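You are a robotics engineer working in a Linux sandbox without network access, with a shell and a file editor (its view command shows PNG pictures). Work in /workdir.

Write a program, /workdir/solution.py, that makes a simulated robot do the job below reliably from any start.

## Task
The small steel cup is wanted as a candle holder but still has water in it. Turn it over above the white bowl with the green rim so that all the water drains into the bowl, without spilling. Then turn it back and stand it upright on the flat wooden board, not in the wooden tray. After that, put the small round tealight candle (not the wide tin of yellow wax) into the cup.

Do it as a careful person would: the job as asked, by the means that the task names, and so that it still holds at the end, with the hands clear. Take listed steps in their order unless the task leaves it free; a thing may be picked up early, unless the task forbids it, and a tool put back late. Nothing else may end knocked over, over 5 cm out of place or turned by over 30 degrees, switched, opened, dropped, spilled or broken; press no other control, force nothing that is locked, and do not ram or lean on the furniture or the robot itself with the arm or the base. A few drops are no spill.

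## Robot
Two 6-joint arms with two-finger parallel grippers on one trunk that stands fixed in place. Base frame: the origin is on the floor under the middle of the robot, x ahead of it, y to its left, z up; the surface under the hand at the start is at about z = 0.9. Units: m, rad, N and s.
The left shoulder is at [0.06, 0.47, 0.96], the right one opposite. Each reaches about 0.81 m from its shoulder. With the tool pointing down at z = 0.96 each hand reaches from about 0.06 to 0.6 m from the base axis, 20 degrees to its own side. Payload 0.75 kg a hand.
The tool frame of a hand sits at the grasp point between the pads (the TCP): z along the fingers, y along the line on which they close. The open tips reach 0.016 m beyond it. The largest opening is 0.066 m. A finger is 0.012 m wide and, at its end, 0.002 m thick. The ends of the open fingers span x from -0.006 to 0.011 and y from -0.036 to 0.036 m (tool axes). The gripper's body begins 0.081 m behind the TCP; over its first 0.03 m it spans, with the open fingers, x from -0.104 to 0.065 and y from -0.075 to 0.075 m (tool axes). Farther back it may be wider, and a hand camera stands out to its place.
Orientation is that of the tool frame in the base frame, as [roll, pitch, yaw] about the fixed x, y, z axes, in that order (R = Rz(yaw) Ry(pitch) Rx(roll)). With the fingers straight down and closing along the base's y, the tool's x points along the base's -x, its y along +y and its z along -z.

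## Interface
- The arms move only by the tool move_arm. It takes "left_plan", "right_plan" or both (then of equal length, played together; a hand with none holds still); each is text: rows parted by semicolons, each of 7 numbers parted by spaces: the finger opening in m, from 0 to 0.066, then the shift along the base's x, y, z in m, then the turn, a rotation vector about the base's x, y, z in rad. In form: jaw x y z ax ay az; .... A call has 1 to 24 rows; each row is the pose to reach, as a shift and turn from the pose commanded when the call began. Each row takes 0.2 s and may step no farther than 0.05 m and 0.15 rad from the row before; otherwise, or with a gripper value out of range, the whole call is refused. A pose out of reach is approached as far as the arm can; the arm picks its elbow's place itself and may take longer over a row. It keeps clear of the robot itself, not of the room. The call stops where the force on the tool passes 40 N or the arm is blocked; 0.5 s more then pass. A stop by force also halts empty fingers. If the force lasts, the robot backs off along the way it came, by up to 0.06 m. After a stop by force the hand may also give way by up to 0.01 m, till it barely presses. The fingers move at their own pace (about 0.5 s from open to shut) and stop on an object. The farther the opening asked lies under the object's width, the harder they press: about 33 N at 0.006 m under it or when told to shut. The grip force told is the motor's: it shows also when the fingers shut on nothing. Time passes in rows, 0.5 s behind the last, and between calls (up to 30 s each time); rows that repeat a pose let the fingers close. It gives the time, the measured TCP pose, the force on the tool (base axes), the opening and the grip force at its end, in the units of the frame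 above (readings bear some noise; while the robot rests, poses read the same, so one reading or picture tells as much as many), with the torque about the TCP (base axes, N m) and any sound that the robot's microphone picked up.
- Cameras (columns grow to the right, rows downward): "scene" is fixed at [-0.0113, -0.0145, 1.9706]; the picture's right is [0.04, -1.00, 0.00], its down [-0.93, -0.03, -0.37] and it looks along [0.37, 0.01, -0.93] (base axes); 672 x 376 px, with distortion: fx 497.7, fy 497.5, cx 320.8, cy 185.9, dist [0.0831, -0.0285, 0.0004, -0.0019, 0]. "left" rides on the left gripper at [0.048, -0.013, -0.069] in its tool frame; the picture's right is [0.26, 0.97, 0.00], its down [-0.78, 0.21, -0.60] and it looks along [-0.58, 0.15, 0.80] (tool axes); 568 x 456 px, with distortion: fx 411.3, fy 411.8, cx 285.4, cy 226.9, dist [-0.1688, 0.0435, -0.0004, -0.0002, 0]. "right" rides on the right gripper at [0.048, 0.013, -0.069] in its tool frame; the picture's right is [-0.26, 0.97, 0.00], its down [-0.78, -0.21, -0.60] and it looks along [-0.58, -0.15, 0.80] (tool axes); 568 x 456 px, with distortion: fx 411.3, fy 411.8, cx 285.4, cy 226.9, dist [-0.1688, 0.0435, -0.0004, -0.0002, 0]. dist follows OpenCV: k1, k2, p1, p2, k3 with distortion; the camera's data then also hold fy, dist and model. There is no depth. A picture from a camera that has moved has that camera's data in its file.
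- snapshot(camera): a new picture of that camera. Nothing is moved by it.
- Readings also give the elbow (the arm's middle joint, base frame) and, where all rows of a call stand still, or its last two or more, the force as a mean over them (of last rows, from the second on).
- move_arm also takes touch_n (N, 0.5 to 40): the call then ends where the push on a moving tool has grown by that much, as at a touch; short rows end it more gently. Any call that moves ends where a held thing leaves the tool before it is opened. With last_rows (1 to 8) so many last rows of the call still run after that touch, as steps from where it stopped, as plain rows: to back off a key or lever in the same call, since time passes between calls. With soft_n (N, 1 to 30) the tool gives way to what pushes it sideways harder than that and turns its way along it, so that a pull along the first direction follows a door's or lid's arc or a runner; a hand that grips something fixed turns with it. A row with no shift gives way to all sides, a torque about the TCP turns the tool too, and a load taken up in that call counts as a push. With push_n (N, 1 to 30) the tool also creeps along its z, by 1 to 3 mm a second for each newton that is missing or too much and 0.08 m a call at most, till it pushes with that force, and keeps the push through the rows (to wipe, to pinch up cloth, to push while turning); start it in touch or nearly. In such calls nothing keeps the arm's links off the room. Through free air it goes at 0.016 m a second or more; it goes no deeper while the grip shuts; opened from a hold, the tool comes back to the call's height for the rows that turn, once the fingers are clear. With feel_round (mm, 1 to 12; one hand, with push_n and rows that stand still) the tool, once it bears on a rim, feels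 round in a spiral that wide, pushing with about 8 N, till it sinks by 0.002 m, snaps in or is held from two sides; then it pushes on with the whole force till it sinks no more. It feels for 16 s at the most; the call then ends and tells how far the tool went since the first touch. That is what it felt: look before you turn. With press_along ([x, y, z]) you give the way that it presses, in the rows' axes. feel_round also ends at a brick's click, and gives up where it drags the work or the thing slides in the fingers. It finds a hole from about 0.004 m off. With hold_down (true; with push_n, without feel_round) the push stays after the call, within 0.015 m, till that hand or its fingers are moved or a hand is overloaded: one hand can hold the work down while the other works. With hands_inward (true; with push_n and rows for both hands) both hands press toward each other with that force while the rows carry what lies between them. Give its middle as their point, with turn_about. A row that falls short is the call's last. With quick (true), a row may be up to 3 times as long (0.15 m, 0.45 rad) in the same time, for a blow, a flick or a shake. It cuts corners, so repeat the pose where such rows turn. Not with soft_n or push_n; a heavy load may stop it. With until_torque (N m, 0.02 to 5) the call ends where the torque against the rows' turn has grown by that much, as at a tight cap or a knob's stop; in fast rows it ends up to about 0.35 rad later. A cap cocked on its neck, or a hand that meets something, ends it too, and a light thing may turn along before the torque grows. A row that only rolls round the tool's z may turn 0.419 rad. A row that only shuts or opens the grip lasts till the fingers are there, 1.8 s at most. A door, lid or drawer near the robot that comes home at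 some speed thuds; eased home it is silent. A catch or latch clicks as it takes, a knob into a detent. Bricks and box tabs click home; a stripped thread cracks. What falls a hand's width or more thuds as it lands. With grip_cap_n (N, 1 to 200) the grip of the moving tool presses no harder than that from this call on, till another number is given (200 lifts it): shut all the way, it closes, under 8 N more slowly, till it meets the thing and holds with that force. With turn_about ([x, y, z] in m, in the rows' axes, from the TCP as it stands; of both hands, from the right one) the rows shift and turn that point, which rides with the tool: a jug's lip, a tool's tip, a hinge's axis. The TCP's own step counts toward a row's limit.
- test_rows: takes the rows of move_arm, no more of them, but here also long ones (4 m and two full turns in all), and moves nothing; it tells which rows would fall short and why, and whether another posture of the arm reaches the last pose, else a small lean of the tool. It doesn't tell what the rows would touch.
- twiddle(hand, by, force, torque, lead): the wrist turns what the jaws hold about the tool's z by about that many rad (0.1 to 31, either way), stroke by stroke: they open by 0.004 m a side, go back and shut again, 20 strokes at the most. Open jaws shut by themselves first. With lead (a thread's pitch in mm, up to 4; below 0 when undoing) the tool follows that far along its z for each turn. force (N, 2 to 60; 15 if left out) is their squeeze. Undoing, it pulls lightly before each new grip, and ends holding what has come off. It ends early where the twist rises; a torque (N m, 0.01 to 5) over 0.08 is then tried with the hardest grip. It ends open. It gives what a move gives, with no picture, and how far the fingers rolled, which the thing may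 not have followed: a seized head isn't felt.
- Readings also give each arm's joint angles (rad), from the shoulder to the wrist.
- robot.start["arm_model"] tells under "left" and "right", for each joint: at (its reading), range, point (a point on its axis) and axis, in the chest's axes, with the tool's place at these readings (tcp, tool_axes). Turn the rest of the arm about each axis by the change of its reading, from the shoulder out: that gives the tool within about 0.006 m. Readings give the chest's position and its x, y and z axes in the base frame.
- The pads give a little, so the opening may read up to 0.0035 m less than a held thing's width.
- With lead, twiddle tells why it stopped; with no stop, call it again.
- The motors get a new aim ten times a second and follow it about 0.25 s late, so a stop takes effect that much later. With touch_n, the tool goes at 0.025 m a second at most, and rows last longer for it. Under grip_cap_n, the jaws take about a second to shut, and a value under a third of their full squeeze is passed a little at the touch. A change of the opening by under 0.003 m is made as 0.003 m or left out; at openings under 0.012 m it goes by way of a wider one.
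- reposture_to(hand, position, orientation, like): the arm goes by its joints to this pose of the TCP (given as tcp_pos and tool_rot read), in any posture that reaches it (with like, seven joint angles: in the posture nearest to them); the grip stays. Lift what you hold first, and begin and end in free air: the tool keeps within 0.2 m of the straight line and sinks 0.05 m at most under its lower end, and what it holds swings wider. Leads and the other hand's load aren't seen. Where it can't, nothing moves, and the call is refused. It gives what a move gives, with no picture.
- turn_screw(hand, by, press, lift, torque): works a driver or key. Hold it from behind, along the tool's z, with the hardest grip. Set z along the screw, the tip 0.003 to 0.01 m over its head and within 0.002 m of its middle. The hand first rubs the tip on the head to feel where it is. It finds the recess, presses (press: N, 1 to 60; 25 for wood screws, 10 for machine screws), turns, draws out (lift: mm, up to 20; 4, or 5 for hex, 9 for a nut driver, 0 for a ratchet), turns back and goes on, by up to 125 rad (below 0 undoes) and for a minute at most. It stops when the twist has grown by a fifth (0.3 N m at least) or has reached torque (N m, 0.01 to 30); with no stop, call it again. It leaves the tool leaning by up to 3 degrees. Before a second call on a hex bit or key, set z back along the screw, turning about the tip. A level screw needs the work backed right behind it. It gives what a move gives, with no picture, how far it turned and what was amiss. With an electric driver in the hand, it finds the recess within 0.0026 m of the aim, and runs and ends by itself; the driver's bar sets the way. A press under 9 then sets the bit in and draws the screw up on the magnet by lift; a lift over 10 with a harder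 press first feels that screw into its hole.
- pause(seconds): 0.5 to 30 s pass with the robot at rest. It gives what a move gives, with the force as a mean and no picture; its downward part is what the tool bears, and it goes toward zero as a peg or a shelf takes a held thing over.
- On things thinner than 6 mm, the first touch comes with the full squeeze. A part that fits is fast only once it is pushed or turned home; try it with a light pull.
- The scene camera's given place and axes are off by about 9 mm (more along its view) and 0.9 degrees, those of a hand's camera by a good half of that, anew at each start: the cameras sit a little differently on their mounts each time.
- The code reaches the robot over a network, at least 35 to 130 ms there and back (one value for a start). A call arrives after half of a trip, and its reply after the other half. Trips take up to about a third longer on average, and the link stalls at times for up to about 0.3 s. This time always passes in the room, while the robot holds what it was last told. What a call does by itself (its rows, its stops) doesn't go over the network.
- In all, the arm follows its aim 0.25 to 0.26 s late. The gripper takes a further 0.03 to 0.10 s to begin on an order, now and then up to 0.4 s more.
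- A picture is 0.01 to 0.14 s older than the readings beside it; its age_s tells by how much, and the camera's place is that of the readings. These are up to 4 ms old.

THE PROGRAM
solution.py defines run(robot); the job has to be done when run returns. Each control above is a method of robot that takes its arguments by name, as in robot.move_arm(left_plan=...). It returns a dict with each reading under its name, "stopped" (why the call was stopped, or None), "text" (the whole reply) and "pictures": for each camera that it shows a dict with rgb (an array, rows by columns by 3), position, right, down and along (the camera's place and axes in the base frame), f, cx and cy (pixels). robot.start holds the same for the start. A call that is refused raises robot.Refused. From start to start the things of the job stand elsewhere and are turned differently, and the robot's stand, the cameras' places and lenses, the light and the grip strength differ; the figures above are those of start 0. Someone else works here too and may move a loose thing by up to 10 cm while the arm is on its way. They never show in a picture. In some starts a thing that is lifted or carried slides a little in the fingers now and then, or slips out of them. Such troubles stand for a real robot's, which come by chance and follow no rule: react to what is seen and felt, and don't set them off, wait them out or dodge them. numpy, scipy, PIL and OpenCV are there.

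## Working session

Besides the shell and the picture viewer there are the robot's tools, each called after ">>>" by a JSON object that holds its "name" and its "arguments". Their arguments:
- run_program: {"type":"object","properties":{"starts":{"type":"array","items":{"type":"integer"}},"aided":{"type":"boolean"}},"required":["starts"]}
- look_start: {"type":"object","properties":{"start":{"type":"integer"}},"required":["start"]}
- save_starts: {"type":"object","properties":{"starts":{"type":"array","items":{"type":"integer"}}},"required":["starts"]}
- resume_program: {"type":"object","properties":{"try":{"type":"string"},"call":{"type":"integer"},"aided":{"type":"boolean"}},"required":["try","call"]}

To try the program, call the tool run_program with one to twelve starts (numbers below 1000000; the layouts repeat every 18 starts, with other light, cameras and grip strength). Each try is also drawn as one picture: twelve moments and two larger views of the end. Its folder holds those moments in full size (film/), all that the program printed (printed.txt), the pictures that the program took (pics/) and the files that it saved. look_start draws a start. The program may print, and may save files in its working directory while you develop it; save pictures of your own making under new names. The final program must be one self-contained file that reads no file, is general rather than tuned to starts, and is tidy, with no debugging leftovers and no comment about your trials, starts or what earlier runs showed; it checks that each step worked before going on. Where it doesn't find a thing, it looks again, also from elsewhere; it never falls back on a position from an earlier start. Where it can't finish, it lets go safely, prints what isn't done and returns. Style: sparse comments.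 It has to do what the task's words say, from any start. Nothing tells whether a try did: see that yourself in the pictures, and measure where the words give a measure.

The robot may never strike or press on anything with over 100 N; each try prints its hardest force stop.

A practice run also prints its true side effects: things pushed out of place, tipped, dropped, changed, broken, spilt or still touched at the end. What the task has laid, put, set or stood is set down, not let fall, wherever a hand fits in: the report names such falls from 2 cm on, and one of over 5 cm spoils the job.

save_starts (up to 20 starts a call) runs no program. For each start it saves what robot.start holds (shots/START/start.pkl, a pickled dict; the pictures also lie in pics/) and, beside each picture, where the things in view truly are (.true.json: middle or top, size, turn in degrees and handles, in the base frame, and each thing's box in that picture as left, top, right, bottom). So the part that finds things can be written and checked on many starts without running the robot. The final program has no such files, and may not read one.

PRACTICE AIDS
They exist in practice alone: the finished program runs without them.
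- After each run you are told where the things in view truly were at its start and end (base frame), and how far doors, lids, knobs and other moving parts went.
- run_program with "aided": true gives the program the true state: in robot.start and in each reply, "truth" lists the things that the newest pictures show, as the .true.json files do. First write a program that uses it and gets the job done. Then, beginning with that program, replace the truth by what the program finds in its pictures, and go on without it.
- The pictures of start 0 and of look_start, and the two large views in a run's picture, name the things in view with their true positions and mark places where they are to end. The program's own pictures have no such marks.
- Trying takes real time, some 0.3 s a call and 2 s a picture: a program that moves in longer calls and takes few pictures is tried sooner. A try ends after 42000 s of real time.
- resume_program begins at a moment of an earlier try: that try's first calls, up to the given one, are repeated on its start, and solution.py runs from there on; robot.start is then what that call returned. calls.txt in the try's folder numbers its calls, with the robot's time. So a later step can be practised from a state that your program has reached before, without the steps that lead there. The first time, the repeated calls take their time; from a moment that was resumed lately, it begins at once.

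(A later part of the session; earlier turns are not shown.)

```bash
cd /workdir/runs; cat 008_start3/log.txt | grep -v "grip (0.066" | cut -c1-200 | tail -n +22| head -80
```

```text
[24 35s] move l to [ 335.   85. 1040.] err [-5.  -0.8 -1.1] rot 1.8 w 50.0
[25 35s] fit cup [ 332.   82. 1057.] off [ 1.5 -0.2  0. ] axis [ 0.3 -0.3] sup 0.90 shown 0.61 true [0.336, 0.089, 1.032] tilt 7
[25 35s] check_hold top [-15.   -0.2 -10.6] pitch 45 w 50.0
[26 35s] fit bowl [419. 129. 935.] off [-29.   35.2 -20.3] axis [12.1  2.6] sup 0.59 shown 0.40 true [0.458, 0.113, 0.928] tilt 0
[28 42s] move l to [ 300.  470. 1160.] err [0.  4.5 4. ] rot 0.7 w 50.0
[30 43s] notice bowl True [448.  94. 955.] true [0.458, 0.113, 0.928] tilt 0
[31 52s] move l to [ 426.  205. 1040.] err [-1.9 -2.3 -0.4] rot 1.4 w 50.0
[32 52s] fit cup [ 425.  201. 1058.] off [-1.8 -0.6  0.7] axis [-2.2 -0.3] sup 0.90 shown 0.62 true [0.43, 0.208, 1.034] tilt 7
[32 52s] check_hold top [-14.6  -1.7 -11.9] pitch 45 w 50.0
[33 52s] fit bowl [522.  12. 957.] off [ 73.9 -82.3   1.7] axis [-2.4 -4.3] sup 0.60 shown 1.00 true [0.458, 0.113, 0.928] tilt 0
[34 58s] move l to [ 300.  470. 1160.] err [ 2.   2.1 -2.2] rot 0.8 w 49.3
[36 58s] notice bowl True [448.  94. 955.] true [0.458, 0.113, 0.928] tilt 0
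[37 66s] move l to [ 426.  205. 1040.] err [-3.2 -1.3  3.1] rot 0.8 w 49.3
[38 66s] fit cup [ 425.  202. 1063.] off [2.2 0.6 1.2] axis [0.3 0. ] sup 0.92 shown 0.62 true [0.428, 0.209, 1.039] tilt 7
[38 66s] check_hold top [-16.6  -0.  -11.6] pitch 45 w 49.3
[39 66s] fit bowl [465. 109. 941.] off [ 16.8  14.6 -13.9] axis [-2.4 -2.9] sup 0.94 shown 0.35 true [0.458, 0.113, 0.928] tilt 0
[39 66s] register [12.7  9.5  0. ]
[42 71s] move l to [ 455.  145. 1009.] err [-2.9 -1.2 -0.8] rot 1.4 w 49.3 within 0.005
[43 71s] fit bowl [462. 112. 951.] off [ 1.1  8.4 -4.2] axis [-2.4 -1.5] sup 0.95 shown 0.33 true [0.458, 0.113, 0.928] tilt 0
[43 71s] register [11.4 16.5  0. ]
[44 73s] move l to [ 454.  152. 1009.] err [-1.6 -0.3  2.1] rot 1.8 w 49.3 within 0.005
[46 77s] POUR 55 read centre [ 471.3  157.2 1009.9] tilt 55 true [0.469, 0.166, 0.999] tilt 50 bowl [459.4 110.5 955. ] true [0.458, 0.113, 0.928] tilt 0 q [-52.3  59.6  72.5  45.5  65.8  -2.2]
[48 82s] POUR 105 read centre [ 468.4  131.6 1031.9] tilt 105 true [0.472, 0.151, 1.014] tilt 100 bowl [459.4 110.5 955. ] true [0.458, 0.113, 0.928] tilt 0 q [-62.1  44.1  64.6  79.4  88.9  12.5]
[50 86s] POUR 160 read centre [ 452.7   99.  1163.2] tilt 160 true [0.47, 0.125, 1.148] tilt 155 bowl [459.4 110.5 955. ] true [0.458, 0.113, 0.928] tilt 0 q [-62.1  42.   63.9 120.8  99.8  49.1]
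[54 97s] fit cup [ 458.  156. 1033.] off [-0.1  0.1  7. ] axis [-0.1  0.1] sup 0.94 shown 0.55 true [0.462, 0.166, 1.008] tilt 7
[54 97s] check_hold top [-21.4  -0.  -16.7] pitch 45 w 47.6
[55 97s] notice board True [ 420. -167.  920.] true [0.417, -0.165, 0.91] tilt 0
[56 104s] move l to [ 410. -138. 1028.] err [-5.2 15.6 -7.8] rot 1.0 w 47.6
[57 104s] fit cup [ 405. -126. 1047.] off [-1.  -0.1 -0. ] axis [-0.7 -1.3] sup 0.88 shown 0.57 true [0.413, -0.12, 1.026] tilt 7
[57 104s] check_hold top [-21.  -1. -17.] pitch 45 w 47.6
[60 108s] move l to [ 411. -138.  955.] err [ 0.3 -1.4  1.1] rot 0.3 w 47.6 within 0.004
[64 112s] lower True z 941.6 bottom 918.5
[66 115s] move l to [ 394. -111.  998.] err [-0.2  0.7  2.8] rot 0.7 w 65.5
[67 115s] fit cup [ 415. -142.  967.] off [ 3.3  1.  -1.8] axis [-5.3 -4.2] sup 0.88 shown 0.81 true [0.423, -0.137, 0.945] tilt 0
[69 122s] move l to [ 300.  470. 1160.] err [2.3 6.7 7.2] rot 1.6 w 65.5
[70 122s] notice board True [ 418. -168.  920.] true [0.417, -0.165, 0.91] tilt 0
[70 122s] notice cup True [ 426. -136.  970.] true [0.423, -0.137, 0.945] tilt 0
[71 122s] notice cup True [ 426. -136.  970.] true [0.423, -0.137, 0.945] tilt 0
[71 122s] notice tealight True [288.  28. 915.] true [0.285, 0.027, 0.91] tilt 0
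[71 122s] PICK right tealight pitch 80 slew 0
[74 131s] move r to [274.  -3. 995.] err [ 0.3  0.6 -0.3] rot 0.4 w 66.1
[75 131s] fit tealight [279.  28. 923.] off [-9.2 -0.   8.4] axis [ 3.  -0.4] sup 0.91 shown 1.00 true [0.285, 0.027, 0.91] tilt 0
[76 132s] move r to [277.  21. 968.] err [ 1.6 -2.9  0.5] rot 0.5 w 66.1 within 0.004
[77 132s] fit tealight [280.  27. 924.] off [ 0.7 -0.9  0.4] axis [ 2.9 -0.7] sup 0.83 shown 1.00 true [0.285, 0.027, 0.91] tilt 0
[81 137s] move r to [281.  28. 948.] err [1.5 0.8 0.1] rot 0.4 w 66.1 within 0.002
[82 137s] fit tealight [281.  27. 923.] off [ 1.3 -0.3 -0.7] axis [ 2.8 -0.3] sup 0.83 shown 1.00 true [0.285, 0.027, 0.91] tilt 0
[83 138s] move r to [282.  28. 934.] err [-0.7  0.5  0.6] rot 0.3 w 66.1 within 0.002
[84 141s] grip (0, 12) w 36.7 at [281.7  28.  931.9]
[85 142s] move r to [282.  28. 957.] err [-0.2  2.6  0.2] rot 0.6 w 36.7
[86 142s] fit tealight [279.  29. 948.] off [-1.3 -0.2 -0.7] axis [ 3.4 -0.6] sup 0.85 shown 0.75 true [0.283, 0.03, 0.934] tilt 1
[86 142s] check_hold top [3.7 1.1 9.1] pitch 80 w 36.7
[87 146s] move r to [ 387. -172. 1035.] err [-1.2  2.4  0.9] rot 0.2 w 36.7
[88 146s] fit tealight [ 384. -171. 1026.] off [ 0.  -0.3 -0.3] axis [0.5 0.3] sup 0.85 shown 0.77 true [0.389, -0.171, 1.014] tilt 3
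[88 146s] check_hold top [4.  0.9 9.4] pitch 80 w 36.7
[89 146s] fit cup [ 408. -142.  984.] off [-17.5  -6.6  14.3] axis [ 0.9 -1. ] sup 0.85 shown 0.30 true [0.423, -0.137, 0.945] tilt 0
[91 149s] move r to [ 411. -141. 1034.] err [ 0.7 -0.1  0.7] rot 0.3 w 36.7 within 0.002
[92 149s] fit cup [ 418. -134.  980.] off [ 9.3  8.4 -4.5] axis [ 0.4 -5.1] sup 0.81 shown 0.63 true [0.423, -0.137, 0.945] tilt 0
[94 154s] STOPPED stopped in row 11 (right hand): the held thing left the tool; the commanded pose is now the measured one clock: 154.1
left_tcp_pos: [0.3031, 0.4772, 1.168]
left_tool_rot: [3.135, 0.005, -3.113]
left_wrist_force: [-1.9, 0.0, -3.1]
left_wrist_torque: [0.02, -0.4, 0.04]
left_grip_width: 0.0655
left_gripper_force: 0.0
left_joint angles: [-0.024, -0.323, 0.0, 1.539, -0.009, 1.922, 0.0]
left_elbow: [0.0211, 
[94 154s] HEARD heard: thud
stopped in row 11 (right hand): the held thing left the tool; the co
[94 154s] move TROUBLE the right arm stopped: stopped in row 11 (right hand): the held thing left the tool; the commanded pose is now the measured one
[94 154s] END
```

```bash
cd /workdir/dev; ls; ls parts; wc -l parts/*; ls ../runs; cat build.sh; cat parts/a_head.py parts/b_view.py parts/c_find.py
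```

```text
build.sh
devlog.py
fing.py
fing2.py
fing3.py
fits.py
geo.py
logmont.py
mont.py
parts
rect.py
sol.py
t_dim.py
t_fit.py
t_plan.py
t_scene.py
a_head.py
b_view.py
c_find.py
d_fit.py
e_kin.py
f_room.py
g_arm.py
h_plan.py
i_job.py
   55 parts/a_head.py
  101 parts/b_view.py
  109 parts/c_find.py
  140 parts/d_fit.py
  118 parts/e_kin.py
   62 parts/f_room.py
  164 parts/g_arm.py
  129 parts/h_plan.py
  274 parts/i_job.py
 1152 total
002_start0
003_start1
003_start10
003_start13
003_start14
003_start15
003_start3
003_start7
003_start9
005_start0
005_start4
006_start3
007_start3
008_start11
008_start3
#!/bin/sh
# build.sh        -> dev/sol.py ; build.sh dev -> solution.py with logging ; build.sh final -> clean solution.py
cd /workdir/dev; cat parts/*.py > sol.py
[ "$1" = dev ] && cat sol.py devlog.py > ../solution.py
[ "$1" = final ] && cp sol.py ../solution.py
python3 -c "import sol"
"""Empty the steel cup into the bowl, stand it on the board and put the tealight into it."""
from collections import namedtuple
from itertools import product

import cv2
import numpy as np
from scipy import ndimage
from scipy.interpolate import CubicSpline
from scipy.optimize import least_squares
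from scipy.spatial.transform import Rotation

UP = np.array([0.0, 0.0, 1.0])
TABLE = 0.9
BACK = 0.52  # large things farther away than this count as tall
BOARD_SIZE = np.array([0.24, 0.16])
BOARD_HEIGHT = 0.02

Round = namedtuple("Round", "name radius foot height")
CUP = Round("cup", 0.0297, 0.0237, 0.050)
BOWL = Round("bowl", 0.061, 0.040, 0.055)
TEALIGHT = Round("tealight", 0.0187, 0.0187, 0.015)
CUP_MOUTH = 0.0283

OPEN = 0.066
# Outline of a fingertip in the tool frame; y counts from the finger's inner face.
FINGER_EDGES = np.array([[[11.97, 8.06, 1.0], [9.01, 2.1, 15.3]],
                         [[8.5, -0.1, 16.0], [0.5, -0.1, 16.0]],
                         [[-1.26, -0.07, 14.6], [-6.12, 1.29, 1.0]]]) / 1000


class Trouble(Exception):
    """A step that could not be done."""


def turn(axis, angle):
    return cv2.Rodrigues(np.asarray(axis, float) * angle)[0]


def rotvec(matrix):
    return Rotation.from_matrix(matrix).as_rotvec()


def unit(vector):
    return vector / (np.linalg.norm(vector, axis=-1, keepdims=True) + 1e-12)


def ring(count):
    angles = np.arange(count) * 2 * np.pi / count
    return np.stack([np.cos(angles), np.sin(angles), np.zeros(count)], -1)


def apart(a, b):
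    return float(np.hypot(a[0] - b[0], a[1] - b[1]))


# ---------------------------------------------------------------- pictures

CELL = 0.002
MAP_X = np.arange(0.10, 0.80, CELL)
MAP_Y = np.arange(-0.66, 0.66, CELL)
MAP = np.dstack(np.meshgrid(MAP_X, MAP_Y, indexing="ij"))


def sample(image, pixels):
    pixels = np.asarray(pixels, np.float32)
    flat = pixels.reshape(-1, pixels.shape[-2], 2)
    values = cv2.remap(image, flat, None, cv2.INTER_LINEAR, borderMode=cv2.BORDER_REPLICATE)
    return values.reshape(pixels.shape[:-1] + image.shape[2:])


def shifted(image, rows, cols):
    """The image as seen from (rows, cols) further on, zero outside."""
    matrix = np.float32([[1, 0, -cols], [0, 1, -rows]])
    return cv2.warpAffine(image, matrix, image.shape[1::-1])


def disc(radius):
    return cv2.getStructuringElement(cv2.MORPH_ELLIPSE, (2 * radius + 1, 2 * radius + 1))


def opened(mask, radius):
    return cv2.morphologyEx(mask.astype(np.uint8), cv2.MORPH_OPEN, disc(radius)) > 0


def colour_features(rgb, blur):
    """Log brightness, redness and yellowness."""
    r, g, b = np.log(cv2.GaussianBlur(rgb.astype(np.float32), (0, 0), blur) + 20).transpose(2, 0, 1)
    return np.dstack([(r + g + b) / 3, 1.5 * (r - g), 1.5 * (g - b)])


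def gradients(image):
    """Change per pixel along columns and along rows."""
    return cv2.Sobel(image, cv2.CV_32F, 1, 0) / 8, cv2.Sobel(image, cv2.CV_32F, 0, 1) / 8


def edge_strength(across, along, half):
    """From 0 to 1: how clear an edge is, given the colour change across it and along it."""
    size = np.maximum(np.linalg.norm(across, axis=-1) - np.linalg.norm(along, axis=-1), 0)
    return size / (size + half)


class View:
    """A picture with the place of its camera and a mask of what the robot leaves in sight."""

    def __init__(self, picture):
        self.rgb = np.asarray(picture["rgb"])
        self.position = np.array(picture["position"], float)
        axes = np.array([picture["right"], picture["down"], picture["along"]], float).T
        self.axes = Rotation.from_matrix(axes).as_matrix()
        self.focal = np.array([picture["f"], picture.get("fy", picture["f"])], float)
        self.middle = np.array([picture["cx"], picture["cy"]], float)
        self.dist = np.array(picture.get("dist", np.zeros(5)), float)
        self.free = np.ones(self.rgb.shape[:2], np.uint8)

    def project(self, points):
        local = (points - self.position) @ self.axes
        depth = np.maximum(local[..., 2], 1e-3)
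        x, y = local[..., 0] / depth, local[..., 1] / depth
        k1, k2, p1, p2, k3 = self.dist
        r2 = np.minimum(x * x + y * y, 1.5)
        radial = 1 + r2 * (k1 + r2 * (k2 + r2 * k3))
        bent = np.stack([x * radial + 2 * p1 * x * y + p2 * (r2 + 2 * x * x),
                         y * radial + p1 * (r2 + 2 * y * y) + 2 * p2 * x * y], -1)
        return np.clip(bent * self.focal + self.middle, -9000, 9000)

    def ray(self, pixel):
        matrix = np.array([[self.focal[0], 0, self.middle[0]], [0, self.focal[1], self.middle[1]], [0, 0, 1]])
        x, y = cv2.undistortPoints(np.array([[pixel]], float), matrix, self.dist)[0, 0]
        return unit(self.axes @ [x, y, 1])

    def sees(self, pixels):
        pixels = np.asarray(pixels, np.float32)
        flat = pixels.reshape(-1, pixels.shape[-2], 2)
        return cv2.remap(self.free, flat, None, cv2.INTER_NEAREST).reshape(pixels.shape[:-1]) > 0

    def hide(self, points):
        hull = cv2.convexHull(self.project(points).round().astype(np.int32))
        cv2.fillConvexPoly(self.free, hull, 0)

    def plane(self, height):
        """The picture laid onto a level plane (rows along x, columns along y) and where it is valid."""
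        pixels = self.project(np.dstack([MAP, np.full(MAP.shape[:2], height)])).astype(np.float32)
        image = cv2.remap(self.rgb, pixels, None, cv2.INTER_CUBIC, borderMode=cv2.BORDER_REPLICATE)
        return image, self.sees(pixels)


def map_point(row, col, height):
    return np.array([MAP_X[0] + row * CELL, MAP_Y[0] + col * CELL, height])


def peaks(score, spacing, count):
    rows, cols = np.nonzero((score == ndimage.maximum_filter(score, spacing)) & (score > 0))
    order = np.argsort(-score[rows, cols])[:count]
    return list(zip(rows[order], cols[order]))


Board = namedtuple("Board", "top yaw")


def looks_like(thing, score, middle, border, around):
    """Judges an outline's score and the colours in its middle, at its border and around it."""
    brighter, _, yellower = middle - around
    if thing is CUP:
        wall = border - around
        return score > 0.4 and yellower < -0.12 and wall[0] < -0.3 and wall[1] > -0.27 and around[2] > 0.25
    if thing is BOWL:
        return score > 0.72 and brighter > 0 and yellower < -0.12
    return score > 0.68 and 0.03 < brighter < 0.75 and yellower < 0.06 and around[2] > 0.25


def find_round(view, thing):
    """Where the top of such a thing shows if it stands on the table, the likeliest place first."""
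    height = TABLE + thing.height
    image, valid = view.plane(height)
    features = colour_features(image, 0.7)
    # The cup is darker than what lies around it, the other two are whiter.
    tone = -features[..., 0] if thing is CUP else features[..., 0] - features[..., 1:].sum(-1) * 0.5
    by_col, by_row = gradients(tone)
    inner = cv2.erode(valid.astype(np.uint8), np.ones((3, 3), np.uint8)).astype(np.float32)
    radius = thing.radius / CELL
    scales = (0.95, 0.975, 1.0, 1.025, 1.05) if thing is BOWL else (0.92, 1.0, 1.08)
    total = np.zeros((len(scales),) + tone.shape, np.float32)
    seen = np.zeros_like(total)
    directions = ring(32)[:, :2]
    for dr, dc in directions:
        drop = np.maximum(-(by_row * dr + by_col * dc) - np.abs(by_row * dc - by_col * dr), 0)
        edge = drop / (drop + 0.03) * inner
        for k, scale in enumerate(scales):
            total[k] += shifted(edge, dr * radius * scale, dc * radius * scale)
            seen[k] += shifted(inner, dr * radius * scale, dc * radius * scale)
    score = (total / np.maximum(seen, 14 if thing is BOWL else 22)).max(0)
    score[MAP_X > (0.72 if thing is BOWL else 0.645)] = 0

    def colour(row, col, *shares):
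        pixels = np.concatenate([[col, row] + directions * radius * share for share in shares])
        good = sample(inner, pixels) > 0.5
        return np.median(sample(features, pixels)[good], 0) if good.any() else np.full(3, np.nan)

    outside = (1.3, 1.5) if thing is BOWL else (1.4, 1.7, 2.0)
    return [map_point(*cell, height) for cell in peaks(score, int(radius), 12)
            if looks_like(thing, score[cell], colour(*cell, 0.2, 0.4, 0.6, 0.7), colour(*cell, 0.8),
                          colour(*cell, *outside))]


def find_board(view, slack=1):
    """A plain rectangle of the board's size, or None. Its edges may be off by `slack` cells."""
    image, valid = view.plane(TABLE + BOARD_HEIGHT)
    features = colour_features(image, 0.7)
    by_col, by_row = gradients(features)
    inner = cv2.erode(valid.astype(np.uint8), np.ones((5, 5), np.uint8)).astype(np.float32)
    size = np.hypot(np.linalg.norm(by_col, axis=-1), np.linalg.norm(by_row, axis=-1))
    busy = np.clip(size / 0.04, 0, 1) ** 2 * inner
    half = (BOARD_SIZE / 2 / CELL).round().astype(int)
    side = int(np.hypot(*inner.shape)) // 2 * 2
    best, board = 0.28, None
    for yaw in np.radians(np.arange(0, 90, 2.0)):
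        c, s = np.cos(yaw), np.sin(yaw)
        first, second = by_row * c + by_col * s, by_col * c - by_row * s
        layers = np.dstack([edge_strength(first, second, 0.02) * inner,
                            edge_strength(second, first, 0.02) * inner, busy, inner]).astype(np.float32)
        to_map = np.array([[c, s, 0], [-s, c, 0]])
        to_map[:, 2] = np.array(inner.shape[::-1]) / 2 - to_map[:, :2] @ [side / 2, side / 2]
        turned = cv2.warpAffine(layers, to_map, (side, side), flags=cv2.INTER_LINEAR | cv2.WARP_INVERSE_MAP)
        across_rows, across_cols, clutter, known = cv2.split(turned)
        across_rows = cv2.dilate(across_rows, np.ones((2 * slack + 1, 1), np.uint8))
        across_cols = cv2.dilate(across_cols, np.ones((1, 2 * slack + 1), np.uint8))
        for (rows, cols), extra in ((half, 0), (half[::-1], np.pi / 2)):
            wide, tall = (2 * cols - 5, 1), (1, 2 * rows - 5)
            ends = (cv2.blur(across_rows, wide) + 0.02) / (cv2.blur(known, wide) + 0.1)
            flanks = (cv2.blur(across_cols, tall) + 0.02) / (cv2.blur(known, tall) + 0.1)
            sides = np.stack([np.roll(ends, rows, 0), np.roll(ends, -rows, 0),
                              np.roll(flanks, cols, 1), np.roll(flanks, -cols, 1)])
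            face = (2 * cols - 9 - 2 * slack, 2 * rows - 9 - 2 * slack)
            shown = cv2.blur(known, face)
            score = 0.6 * sides.mean(0) + 0.4 * sides.min(0) - cv2.blur(clutter, face) / (shown + 1e-3)
            score[shown < 0.55] = -1
            row, col = np.unravel_index(score.argmax(), score.shape)
            x, y = to_map @ [col, row, 1]
            if score[row, col] > best:
                best, board = score[row, col], Board(map_point(y, x, TABLE + BOARD_HEIGHT), yaw + extra)
    return board


def find_clutter(view):
    """Masks on the map: the bare table, and what stands on the table or may do so unseen."""
    image, valid = view.plane(TABLE + BOARD_HEIGHT)
    features = colour_features(image, 1.0)
    wood = np.median(features[valid & (MAP_X > 0.25)[:, None]], 0)
    change = features - wood
    foreign = (change[..., 0] < -0.7) | (np.abs(change[..., 1]) > 0.35) | (change[..., 2] < -0.35)
    # The table's grain runs along y, so a long median along y gives its local colour.
    coarse = np.where((valid & ~foreign)[..., None], features, wood)[:, ::6]
    local = cv2.resize(ndimage.median_filter(coarse, (1, 25, 1)), features.shape[1::-1])
    outlines = np.linalg.norm(gradients(features)[0], axis=-1) > 0.025
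    busy = (np.linalg.norm(features - local, axis=-1) > 0.3) | outlines | foreign

    labels, _ = ndimage.label(opened(valid & ~foreign, 4))
    largest = labels == np.bincount(labels[labels > 0], minlength=2).argmax()
    table = np.zeros(valid.shape, np.uint8)
    cv2.fillConvexPoly(table, cv2.convexHull(cv2.findNonZero(largest.astype(np.uint8))), 1)
    table = cv2.erode(table, disc(3)) > 0
    things = opened(~opened(~(busy & table & valid), 6), 1)
    back = (MAP_X > BACK)[:, None]
    return table & valid & ~things, things | (back & ~(table & valid))
```

```bash
cd /workdir/dev; cat parts/d_fit.py parts/e_kin.py parts/f_room.py
```

```text
def finger_outline(opening):
    """Points along both fingertips' outlines in the tool frame, with the edges' directions."""
    steps = np.linspace(0, 1, 10)[None, :, None]
    points = (FINGER_EDGES[:, :1] * (1 - steps) + FINGER_EDGES[:, 1:] * steps).reshape(-1, 3) + [0, opening / 2, 0]
    along = np.repeat(FINGER_EDGES[:, 1] - FINGER_EDGES[:, 0], 10, 0)
    mirror = np.array([1, -1, 1])
    return np.r_[points * mirror, points], np.r_[along * mirror, -along]


def fit_mount(view, opening):
    """How far the camera sits from its given place, from the fingertips; the view is in tool axes."""
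    bright = cv2.GaussianBlur(view.rgb.max(2).astype(np.float32), (0, 0), 0.8)
    points, along = finger_outline(opening)
    tangent = view.project(points + 0.01 * along) - view.project(points)
    normal = unit(np.c_[tangent[:, 1], -tangent[:, 0]])
    steps = np.arange(-0.017, 0.0171, 0.001)
    offsets = np.stack(np.meshgrid(steps, steps, steps[::2] * 1.2), -1).reshape(-1, 3) @ view.axes.T
    pixels = view.project(points[None] - offsets[:, None])
    tone = np.log(bright + 25)
    contrast = np.clip(sample(tone, pixels + 4 * normal) - sample(tone, pixels - 4 * normal), 0, 0.8)
    offset = offsets[contrast.mean(1).argmax()]
    for reach in (6, 3):
        across = np.arange(-reach, reach + 0.01, 0.25)
        pixels = view.project(points - offset)
        profile = sample(bright, pixels[:, None] + across[None, :, None] * normal[:, None])
        weight = np.gradient(profile, axis=1).clip(0) ** 3 + 1e-9
        edge = pixels + ((weight * across).sum(1) / weight.sum(1))[:, None] * normal
        fit = least_squares(lambda o: ((view.project(points - o) - edge) * normal).sum(1), offset,
                            loss="cauchy", f_scale=0.7, x_scale=0.001)
        offset = fit.x
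    return offset, float(np.mean(np.abs(fit.fun) < 1.2))


Sighting = namedtuple("Sighting", "top axis support shown")


def outline_model(thing, eye):
    """Edge points and their directions about the middle of a thing's top, for an eye in the same frame."""
    around = ring(112 if thing is BOWL else 56)
    tangents = np.cross(UP, around)
    taper = (thing.radius - thing.foot) / thing.height
    facing = (eye - thing.radius * around) @ -UP * taper + ((eye - thing.radius * around) * around).sum(1)
    walled = facing > 0
    radii = np.full(len(around), thing.radius)
    if thing is CUP:
        grazing = abs(eye[2]) < 0.75 * np.linalg.norm(eye)
        radii[walled | grazing] = CUP_MOUTH
    open_to_view = walled | (eye[2] > 0.12 * np.linalg.norm(eye))
    points, directions = [(around * radii[:, None])[open_to_view]], [tangents[open_to_view]]
    if thing is not BOWL:
        points.append(around[walled] * thing.foot - UP * thing.height)
        directions.append(tangents[walled])
    reach = np.hypot(*eye[:2])
    share = (thing.radius + taper * eye[2]) / max(reach, 1e-6)
    if thing is not BOWL and abs(share) < 0.7:
        depths = np.arange(0.004, thing.height - 0.002, 0.003)[:, None]
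        for angle in np.arctan2(eye[1], eye[0]) + np.arccos(share) * np.array([-1, 1]):
            out = np.array([np.cos(angle), np.sin(angle), 0])
            points.append(out * (thing.radius - taper * depths) - UP * depths)
            directions.append(np.tile(-out * taper - UP, (len(depths), 1)))
    return np.concatenate(points), np.concatenate(directions)


def fit_round(view, thing, guess, search, axis=UP, lean=0.06, height=0.015):
    """Fit a round thing to a hand picture. The guess of its top's middle may be off by `search` sideways
    and about `height` along its axis, that of the axis by about `lean`."""
    by_col, by_row = gradients(colour_features(view.rgb, 1.3))
    inner = cv2.erode(view.free, np.ones((7, 7), np.uint8), borderValue=0).astype(np.float32)
    sight = unit(guess - view.position)
    distance = np.linalg.norm(guess - view.position)
    level = unit(np.cross(axis, sight) + 1e-6 * view.axes[:, 0])
    upright = np.c_[level, np.cross(axis, level), axis]

    def frame_of(state):
        return turn(upright[:, :2] @ state[3:], 1) @ upright

    def model_of(state):
        return outline_model(thing, (view.position - state[:3]) @ frame_of(state))

    def drawn(state, model):
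        frame = frame_of(state)
        points = state[:3] + model[0] @ frame.T
        pixels = view.project(points)
        tangent = unit(view.project(points + 0.001 * model[1] @ frame.T) - pixels)
        return pixels, np.c_[tangent[:, 1], -tangent[:, 0]]

    step = 3
    reach = int(search / distance * view.focal[0] / step) + 1
    border = reach + 150
    layers = []
    for angle in np.arange(12) * np.pi / 12:
        c, s = np.cos(angle), np.sin(angle)
        edge = edge_strength(by_col * c + by_row * s, by_row * c - by_col * s, 0.012).astype(np.float32) * inner
        edge = cv2.blur(cv2.dilate(edge + 0.25 * (1 - inner), np.ones((3, 3), np.uint8)), (3, 3))
        layers.append(np.pad(edge[::step, ::step], border, constant_values=0.25))
    steep = abs(sight @ axis)
    sizes = min((height + search * (1 - steep ** 2)) / distance, 0.24)
    trials = []
    for scale in np.linspace(1 - sizes, 1 + sizes, 2 * int(sizes / 0.03) + 3):
        for tilt in np.linspace(-1.5 * lean, 1.5 * lean, 1 + 2 * int(lean * (1 - steep) / 0.015)) * (steep < 0.75):
            state = np.r_[view.position + sight * distance * scale, tilt, 0]
            pixels, normals = drawn(state, model_of(state))
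            kinds = np.round(np.arctan2(normals[:, 1], normals[:, 0]) / (np.pi / 12)).astype(int) % 12
            cells = np.round(pixels / step).astype(int) + border - reach
            cells = np.clip(cells, 0, np.array(layers[0].shape[::-1]) - 2 * reach - 1)
            score = sum(layers[k][r:r + 2 * reach + 1, c:c + 2 * reach + 1] for k, (c, r) in zip(kinds, cells))
            row, col = np.unravel_index(score.argmax(), score.shape)
            moved = view.ray(view.project(state[:3]) + step * np.array([col - reach, row - reach]))
            state[:3] = view.position + moved * distance * scale
            trials.append((score[row, col] / len(kinds), state))
    trials.sort(key=lambda trial: -trial[0])

    results = []
    for _, state in trials[:4]:
        for span in (10, 7, 5, 3):
            model = model_of(state)
            across = np.arange(-span, span + 0.01, 0.5)
            pixels, normals = drawn(state, model)
            probes = pixels[:, None] + across[None, :, None] * normals[:, None]
            gc, gr = sample(by_col, probes), sample(by_row, probes)
            nc, nr = normals[:, 0, None, None], normals[:, 1, None, None]
            size = np.linalg.norm(gc * nc + gr * nr, axis=-1) - np.linalg.norm(gr * nc - gc * nr, axis=-1)
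            size = size.clip(0).astype(float) * sample(inner, probes) * np.exp(-0.5 * (across / span) ** 2)
            weight = size ** 4 + 1e-20
            edge = pixels + ((weight * across).sum(1) / weight.sum(1))[:, None] * normals
            trust = size.max(1) / (size.max(1) + 0.008)

            def misfit(s):
                off = ((drawn(s, model)[0] - edge) * normals).sum(1) * trust
                soft = off / (1 + off ** 2) ** 0.25
                return np.r_[soft, 2.5 * s[3:] / lean, 2.5 * (s[:3] - guess) @ axis / height]
            state = least_squares(misfit, state, x_scale=[0.001] * 3 + [0.02] * 2, max_nfev=6).x
        pixels = drawn(state, model)[0]
        shown = sample(inner, pixels) > 0.5
        near = np.abs(((pixels - edge) * normals).sum(1)) < 2
        support = float(np.sum(trust * near * shown) / max(shown.sum(), 20))
        results.append(Sighting(state[:3], frame_of(state)[:, 2], support, float(shown.mean())))
    return max(results, key=lambda result: result.support * min(result.shown + 0.4, 1))


# ---------------------------------------------------------------- the arm's geometry

def tool_axes(heading, pitch, roll=0.0):
    """The tool pointing along a heading, pitched down from level and rolled about its own z."""
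    return turn(UP, heading) @ turn([0, 1, 0], np.pi / 2 + pitch) @ turn(UP, roll)


def swing(start, end):
    """The least turn that takes one direction to another."""
    normal = np.cross(start, end)
    return turn(unit(normal), np.arctan2(np.linalg.norm(normal), start @ end))


def ahead_of(axes):
    return unit(np.cross(axes[:, 1], UP))


def eased(count):
    share = np.arange(1, count + 1) / count
    return share * share * (3 - 2 * share)


JOINT_RANGE = np.array([[-2.4, -0.1, 0.5, -2.8, 0.25, -2.8], [2.4, 2.7, 2.6, 2.8, 2.0, 2.8]])
SPAN = 0.585


class Linkage:
    """Elbow-up kinematics. Joints: heading, upper arm's rise, elbow's bend, forearm roll, wrist bend, hand roll."""

    def __init__(self, model, chest):
        points = np.array(model["point"])
        self.shoulder = points[1] + np.round(chest, 2)
        self.upper = np.linalg.norm(points[3] - points[1])
        self.fore = np.linalg.norm(points[5] - points[3])
        self.hand = np.linalg.norm(np.array(model["tcp"]) - points[5])

    def heading(self, point):
        return np.arctan2(point[1] - self.shoulder[1], point[0] - self.shoulder[0])

    def joints(self, position, axes):
        wrist = position - self.hand * axes[:, 2] - self.shoulder
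        span = np.clip(np.linalg.norm(wrist), 0.05, self.upper + self.fore - 1e-6)
        heading = np.arctan2(wrist[1], wrist[0])
        bend = np.arccos((span ** 2 - self.upper ** 2 - self.fore ** 2) / (2 * self.upper * self.fore))
        rise = np.arctan2(wrist[2], np.hypot(*wrist[:2]))
        rise += np.arctan2(self.fore * np.sin(bend), self.upper + self.fore * np.cos(bend))
        m = tool_axes(heading, bend - rise).T @ axes
        return np.array([heading, rise, bend, np.arctan2(m[1, 2], m[0, 2]),
                         np.arccos(np.clip(m[2, 2], -1, 1)), np.arctan2(m[2, 1], -m[2, 0])])

    def strain(self, position, axes):
        """0 for an easy posture, 1 at the end of a joint's range, infinite beyond."""
        joints = self.joints(position, axes)
        slack = np.minimum(joints - JOINT_RANGE[0], JOINT_RANGE[1] - joints).min()
        return np.inf if slack < 0 else max(1 - slack / 0.3, 0) ** 2

    def within_reach(self, position, axes):
        """The position, drawn in on its level as far as the arm's length demands."""
        wrist = position - self.hand * axes[:, 2] - self.shoulder
        excess = np.hypot(*wrist[:2]) - np.sqrt(max(SPAN ** 2 - wrist[2] ** 2, 0.01))
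        return position - max(excess, 0) * unit(wrist * [1, 1, 0])

    def links(self, joints):
        """Elbow, wrist, TCP and the tool's axes."""
        heading, rise, bend, twist, flex, roll = joints
        forearm = tool_axes(heading, bend - rise)
        elbow = self.shoulder + self.upper * tool_axes(heading, -rise)[:, 2]
        wrist = elbow + self.fore * forearm[:, 2]
        axes = forearm @ turn(UP, twist) @ turn([0, 1, 0], flex) @ turn(UP, roll)
        return elbow, wrist, wrist + self.hand * axes[:, 2], axes



def block(xs, ys, zs):
    """Points over a box, about 0.025 apart."""
    spans = [np.linspace(a, b, int(np.ceil(abs(b - a) / 0.025)) + 1) for a, b in (xs, ys, zs)]
    return np.stack(np.meshgrid(*spans), -1).reshape(-1, 3)


def finger(opening, side):
    back = np.repeat([0, 0.015, 0.04, 0.07, 0.097], 4)
    half = np.tile([-1, 1, -1, 1], 5) * (0.005 + 0.2 * back)
    thick = np.tile([0, 0, 1, 1], 5) * (0.0015 + 0.42 * back)
    return np.c_[0.004 + half, side * (opening / 2 + thick), 0.016 - back]


HAND_BODY = (block((-0.04, 0.04), (-0.078, 0.078), (-0.111, -0.081)),
             block((-0.115, -0.03), (-0.025, 0.025), (-0.15, -0.081)),
             block((0.04, 0.074), (-0.033, 0.033), (-0.099, -0.063)),
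             np.concatenate([0.045 * ring(8) - UP * back for back in (0.13, 0.165, 0.2, 0.235)]))


def hand_parts(opening):
    """Convex parts of the hand as points in the tool frame."""
    return (finger(opening, -1), finger(opening, 1)) + HAND_BODY


def round_points(thing, top, axis=UP):
    across = unit(np.cross(axis, [0.1, 1, 0]))
    around = ring(12)[:, :2] @ [across, np.cross(axis, across)]
    return np.r_[top + thing.radius * around, top + thing.foot * around - thing.height * axis]


class Held:
    """A thing in the fingers: its top and axis in the tool frame, and the tool's axes that keep it upright."""

    def __init__(self, thing, top, axis):
        self.thing, self.top, self.axis = thing, top, axis
        self.pitch = np.arctan2(-axis[2], -axis[0])
        self.stance = tool_axes(0, self.pitch)

    def pose(self, top, heading):
        axes = turn(UP, heading) @ self.stance
        return top - axes @ self.top, axes

    def points(self):
        return round_points(self.thing, self.top, self.axis)


# ---------------------------------------------------------------- what stands in the way

def board_margin(board, points):
    """How far inside the board's edges the points lie."""
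    local = (points[..., :2] - board.top[:2]) @ turn(UP, board.yaw)[:2, :2]
    return (BOARD_SIZE / 2 - np.abs(local)).min(-1)


def distance_to(mask):
    return cv2.distanceTransform((~mask).astype(np.uint8), cv2.DIST_L2, 5) * CELL


class Room:
    """Where the things of the job are, and how far each spot of the map is from the clutter around them."""

    def __init__(self):
        self.tops = {}
        self.board = None
        self.origin = MAP[0, 0]
        self.bare = self.low = self.tall = None

    def chart(self, view):
        bare, things = find_clutter(view)
        known = board_margin(self.board, MAP) > -0.012
        for thing, top in self.tops.items():
            known |= np.linalg.norm(MAP - top[:2], axis=-1) < thing.radius + 0.025
        things &= ~known
        self.origin = MAP[0, 0]
        self.bare = distance_to(~bare | known)
        self.low = distance_to(opened(things, 2))
        self.tall = distance_to(opened(things & (MAP_X > BACK)[:, None], 11))

    def shift(self, by):
        self.tops = {thing: top + by for thing, top in self.tops.items()}
        self.board = Board(self.board.top + by, self.board.yaw)
        self.origin = self.origin + by[:2]

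    def lookup(self, chart, points):
        cells = (points[:, :2] - self.origin) / CELL
        return ndimage.map_coordinates(chart, cells.T, order=0, mode="nearest")

    def gaps(self, points, without):
        """For each obstacle, how far the points are beside it and above it."""
        layers = [(np.zeros(len(points)), TABLE),
                  (-board_margin(self.board, points), self.board.top[2]),
                  (self.lookup(self.low, points), TABLE + 0.06),
                  (self.lookup(self.tall, points), TABLE + 0.35)]
        layers += [(np.linalg.norm((points - top)[:, :2], axis=1) - thing.radius, top[2])
                   for thing, top in self.tops.items() if thing is not without]
        return np.array([beside for beside, _ in layers]), np.array([points[:, 2] - top for _, top in layers])

    def crowding(self, points, without):
        """From 0 with room to spare to over 1 at a touch; the table and the board don't count."""
        clear = np.maximum(*self.gaps(points, without))[2:].min()
        return max(1 - clear / 0.035, 0) ** 2

    def headroom(self, points, margin, without):
        """The least height of the points over anything that is within `margin` of them sideways."""
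        beside, above = self.gaps(points, without)
        return above[beside < margin].min()
```

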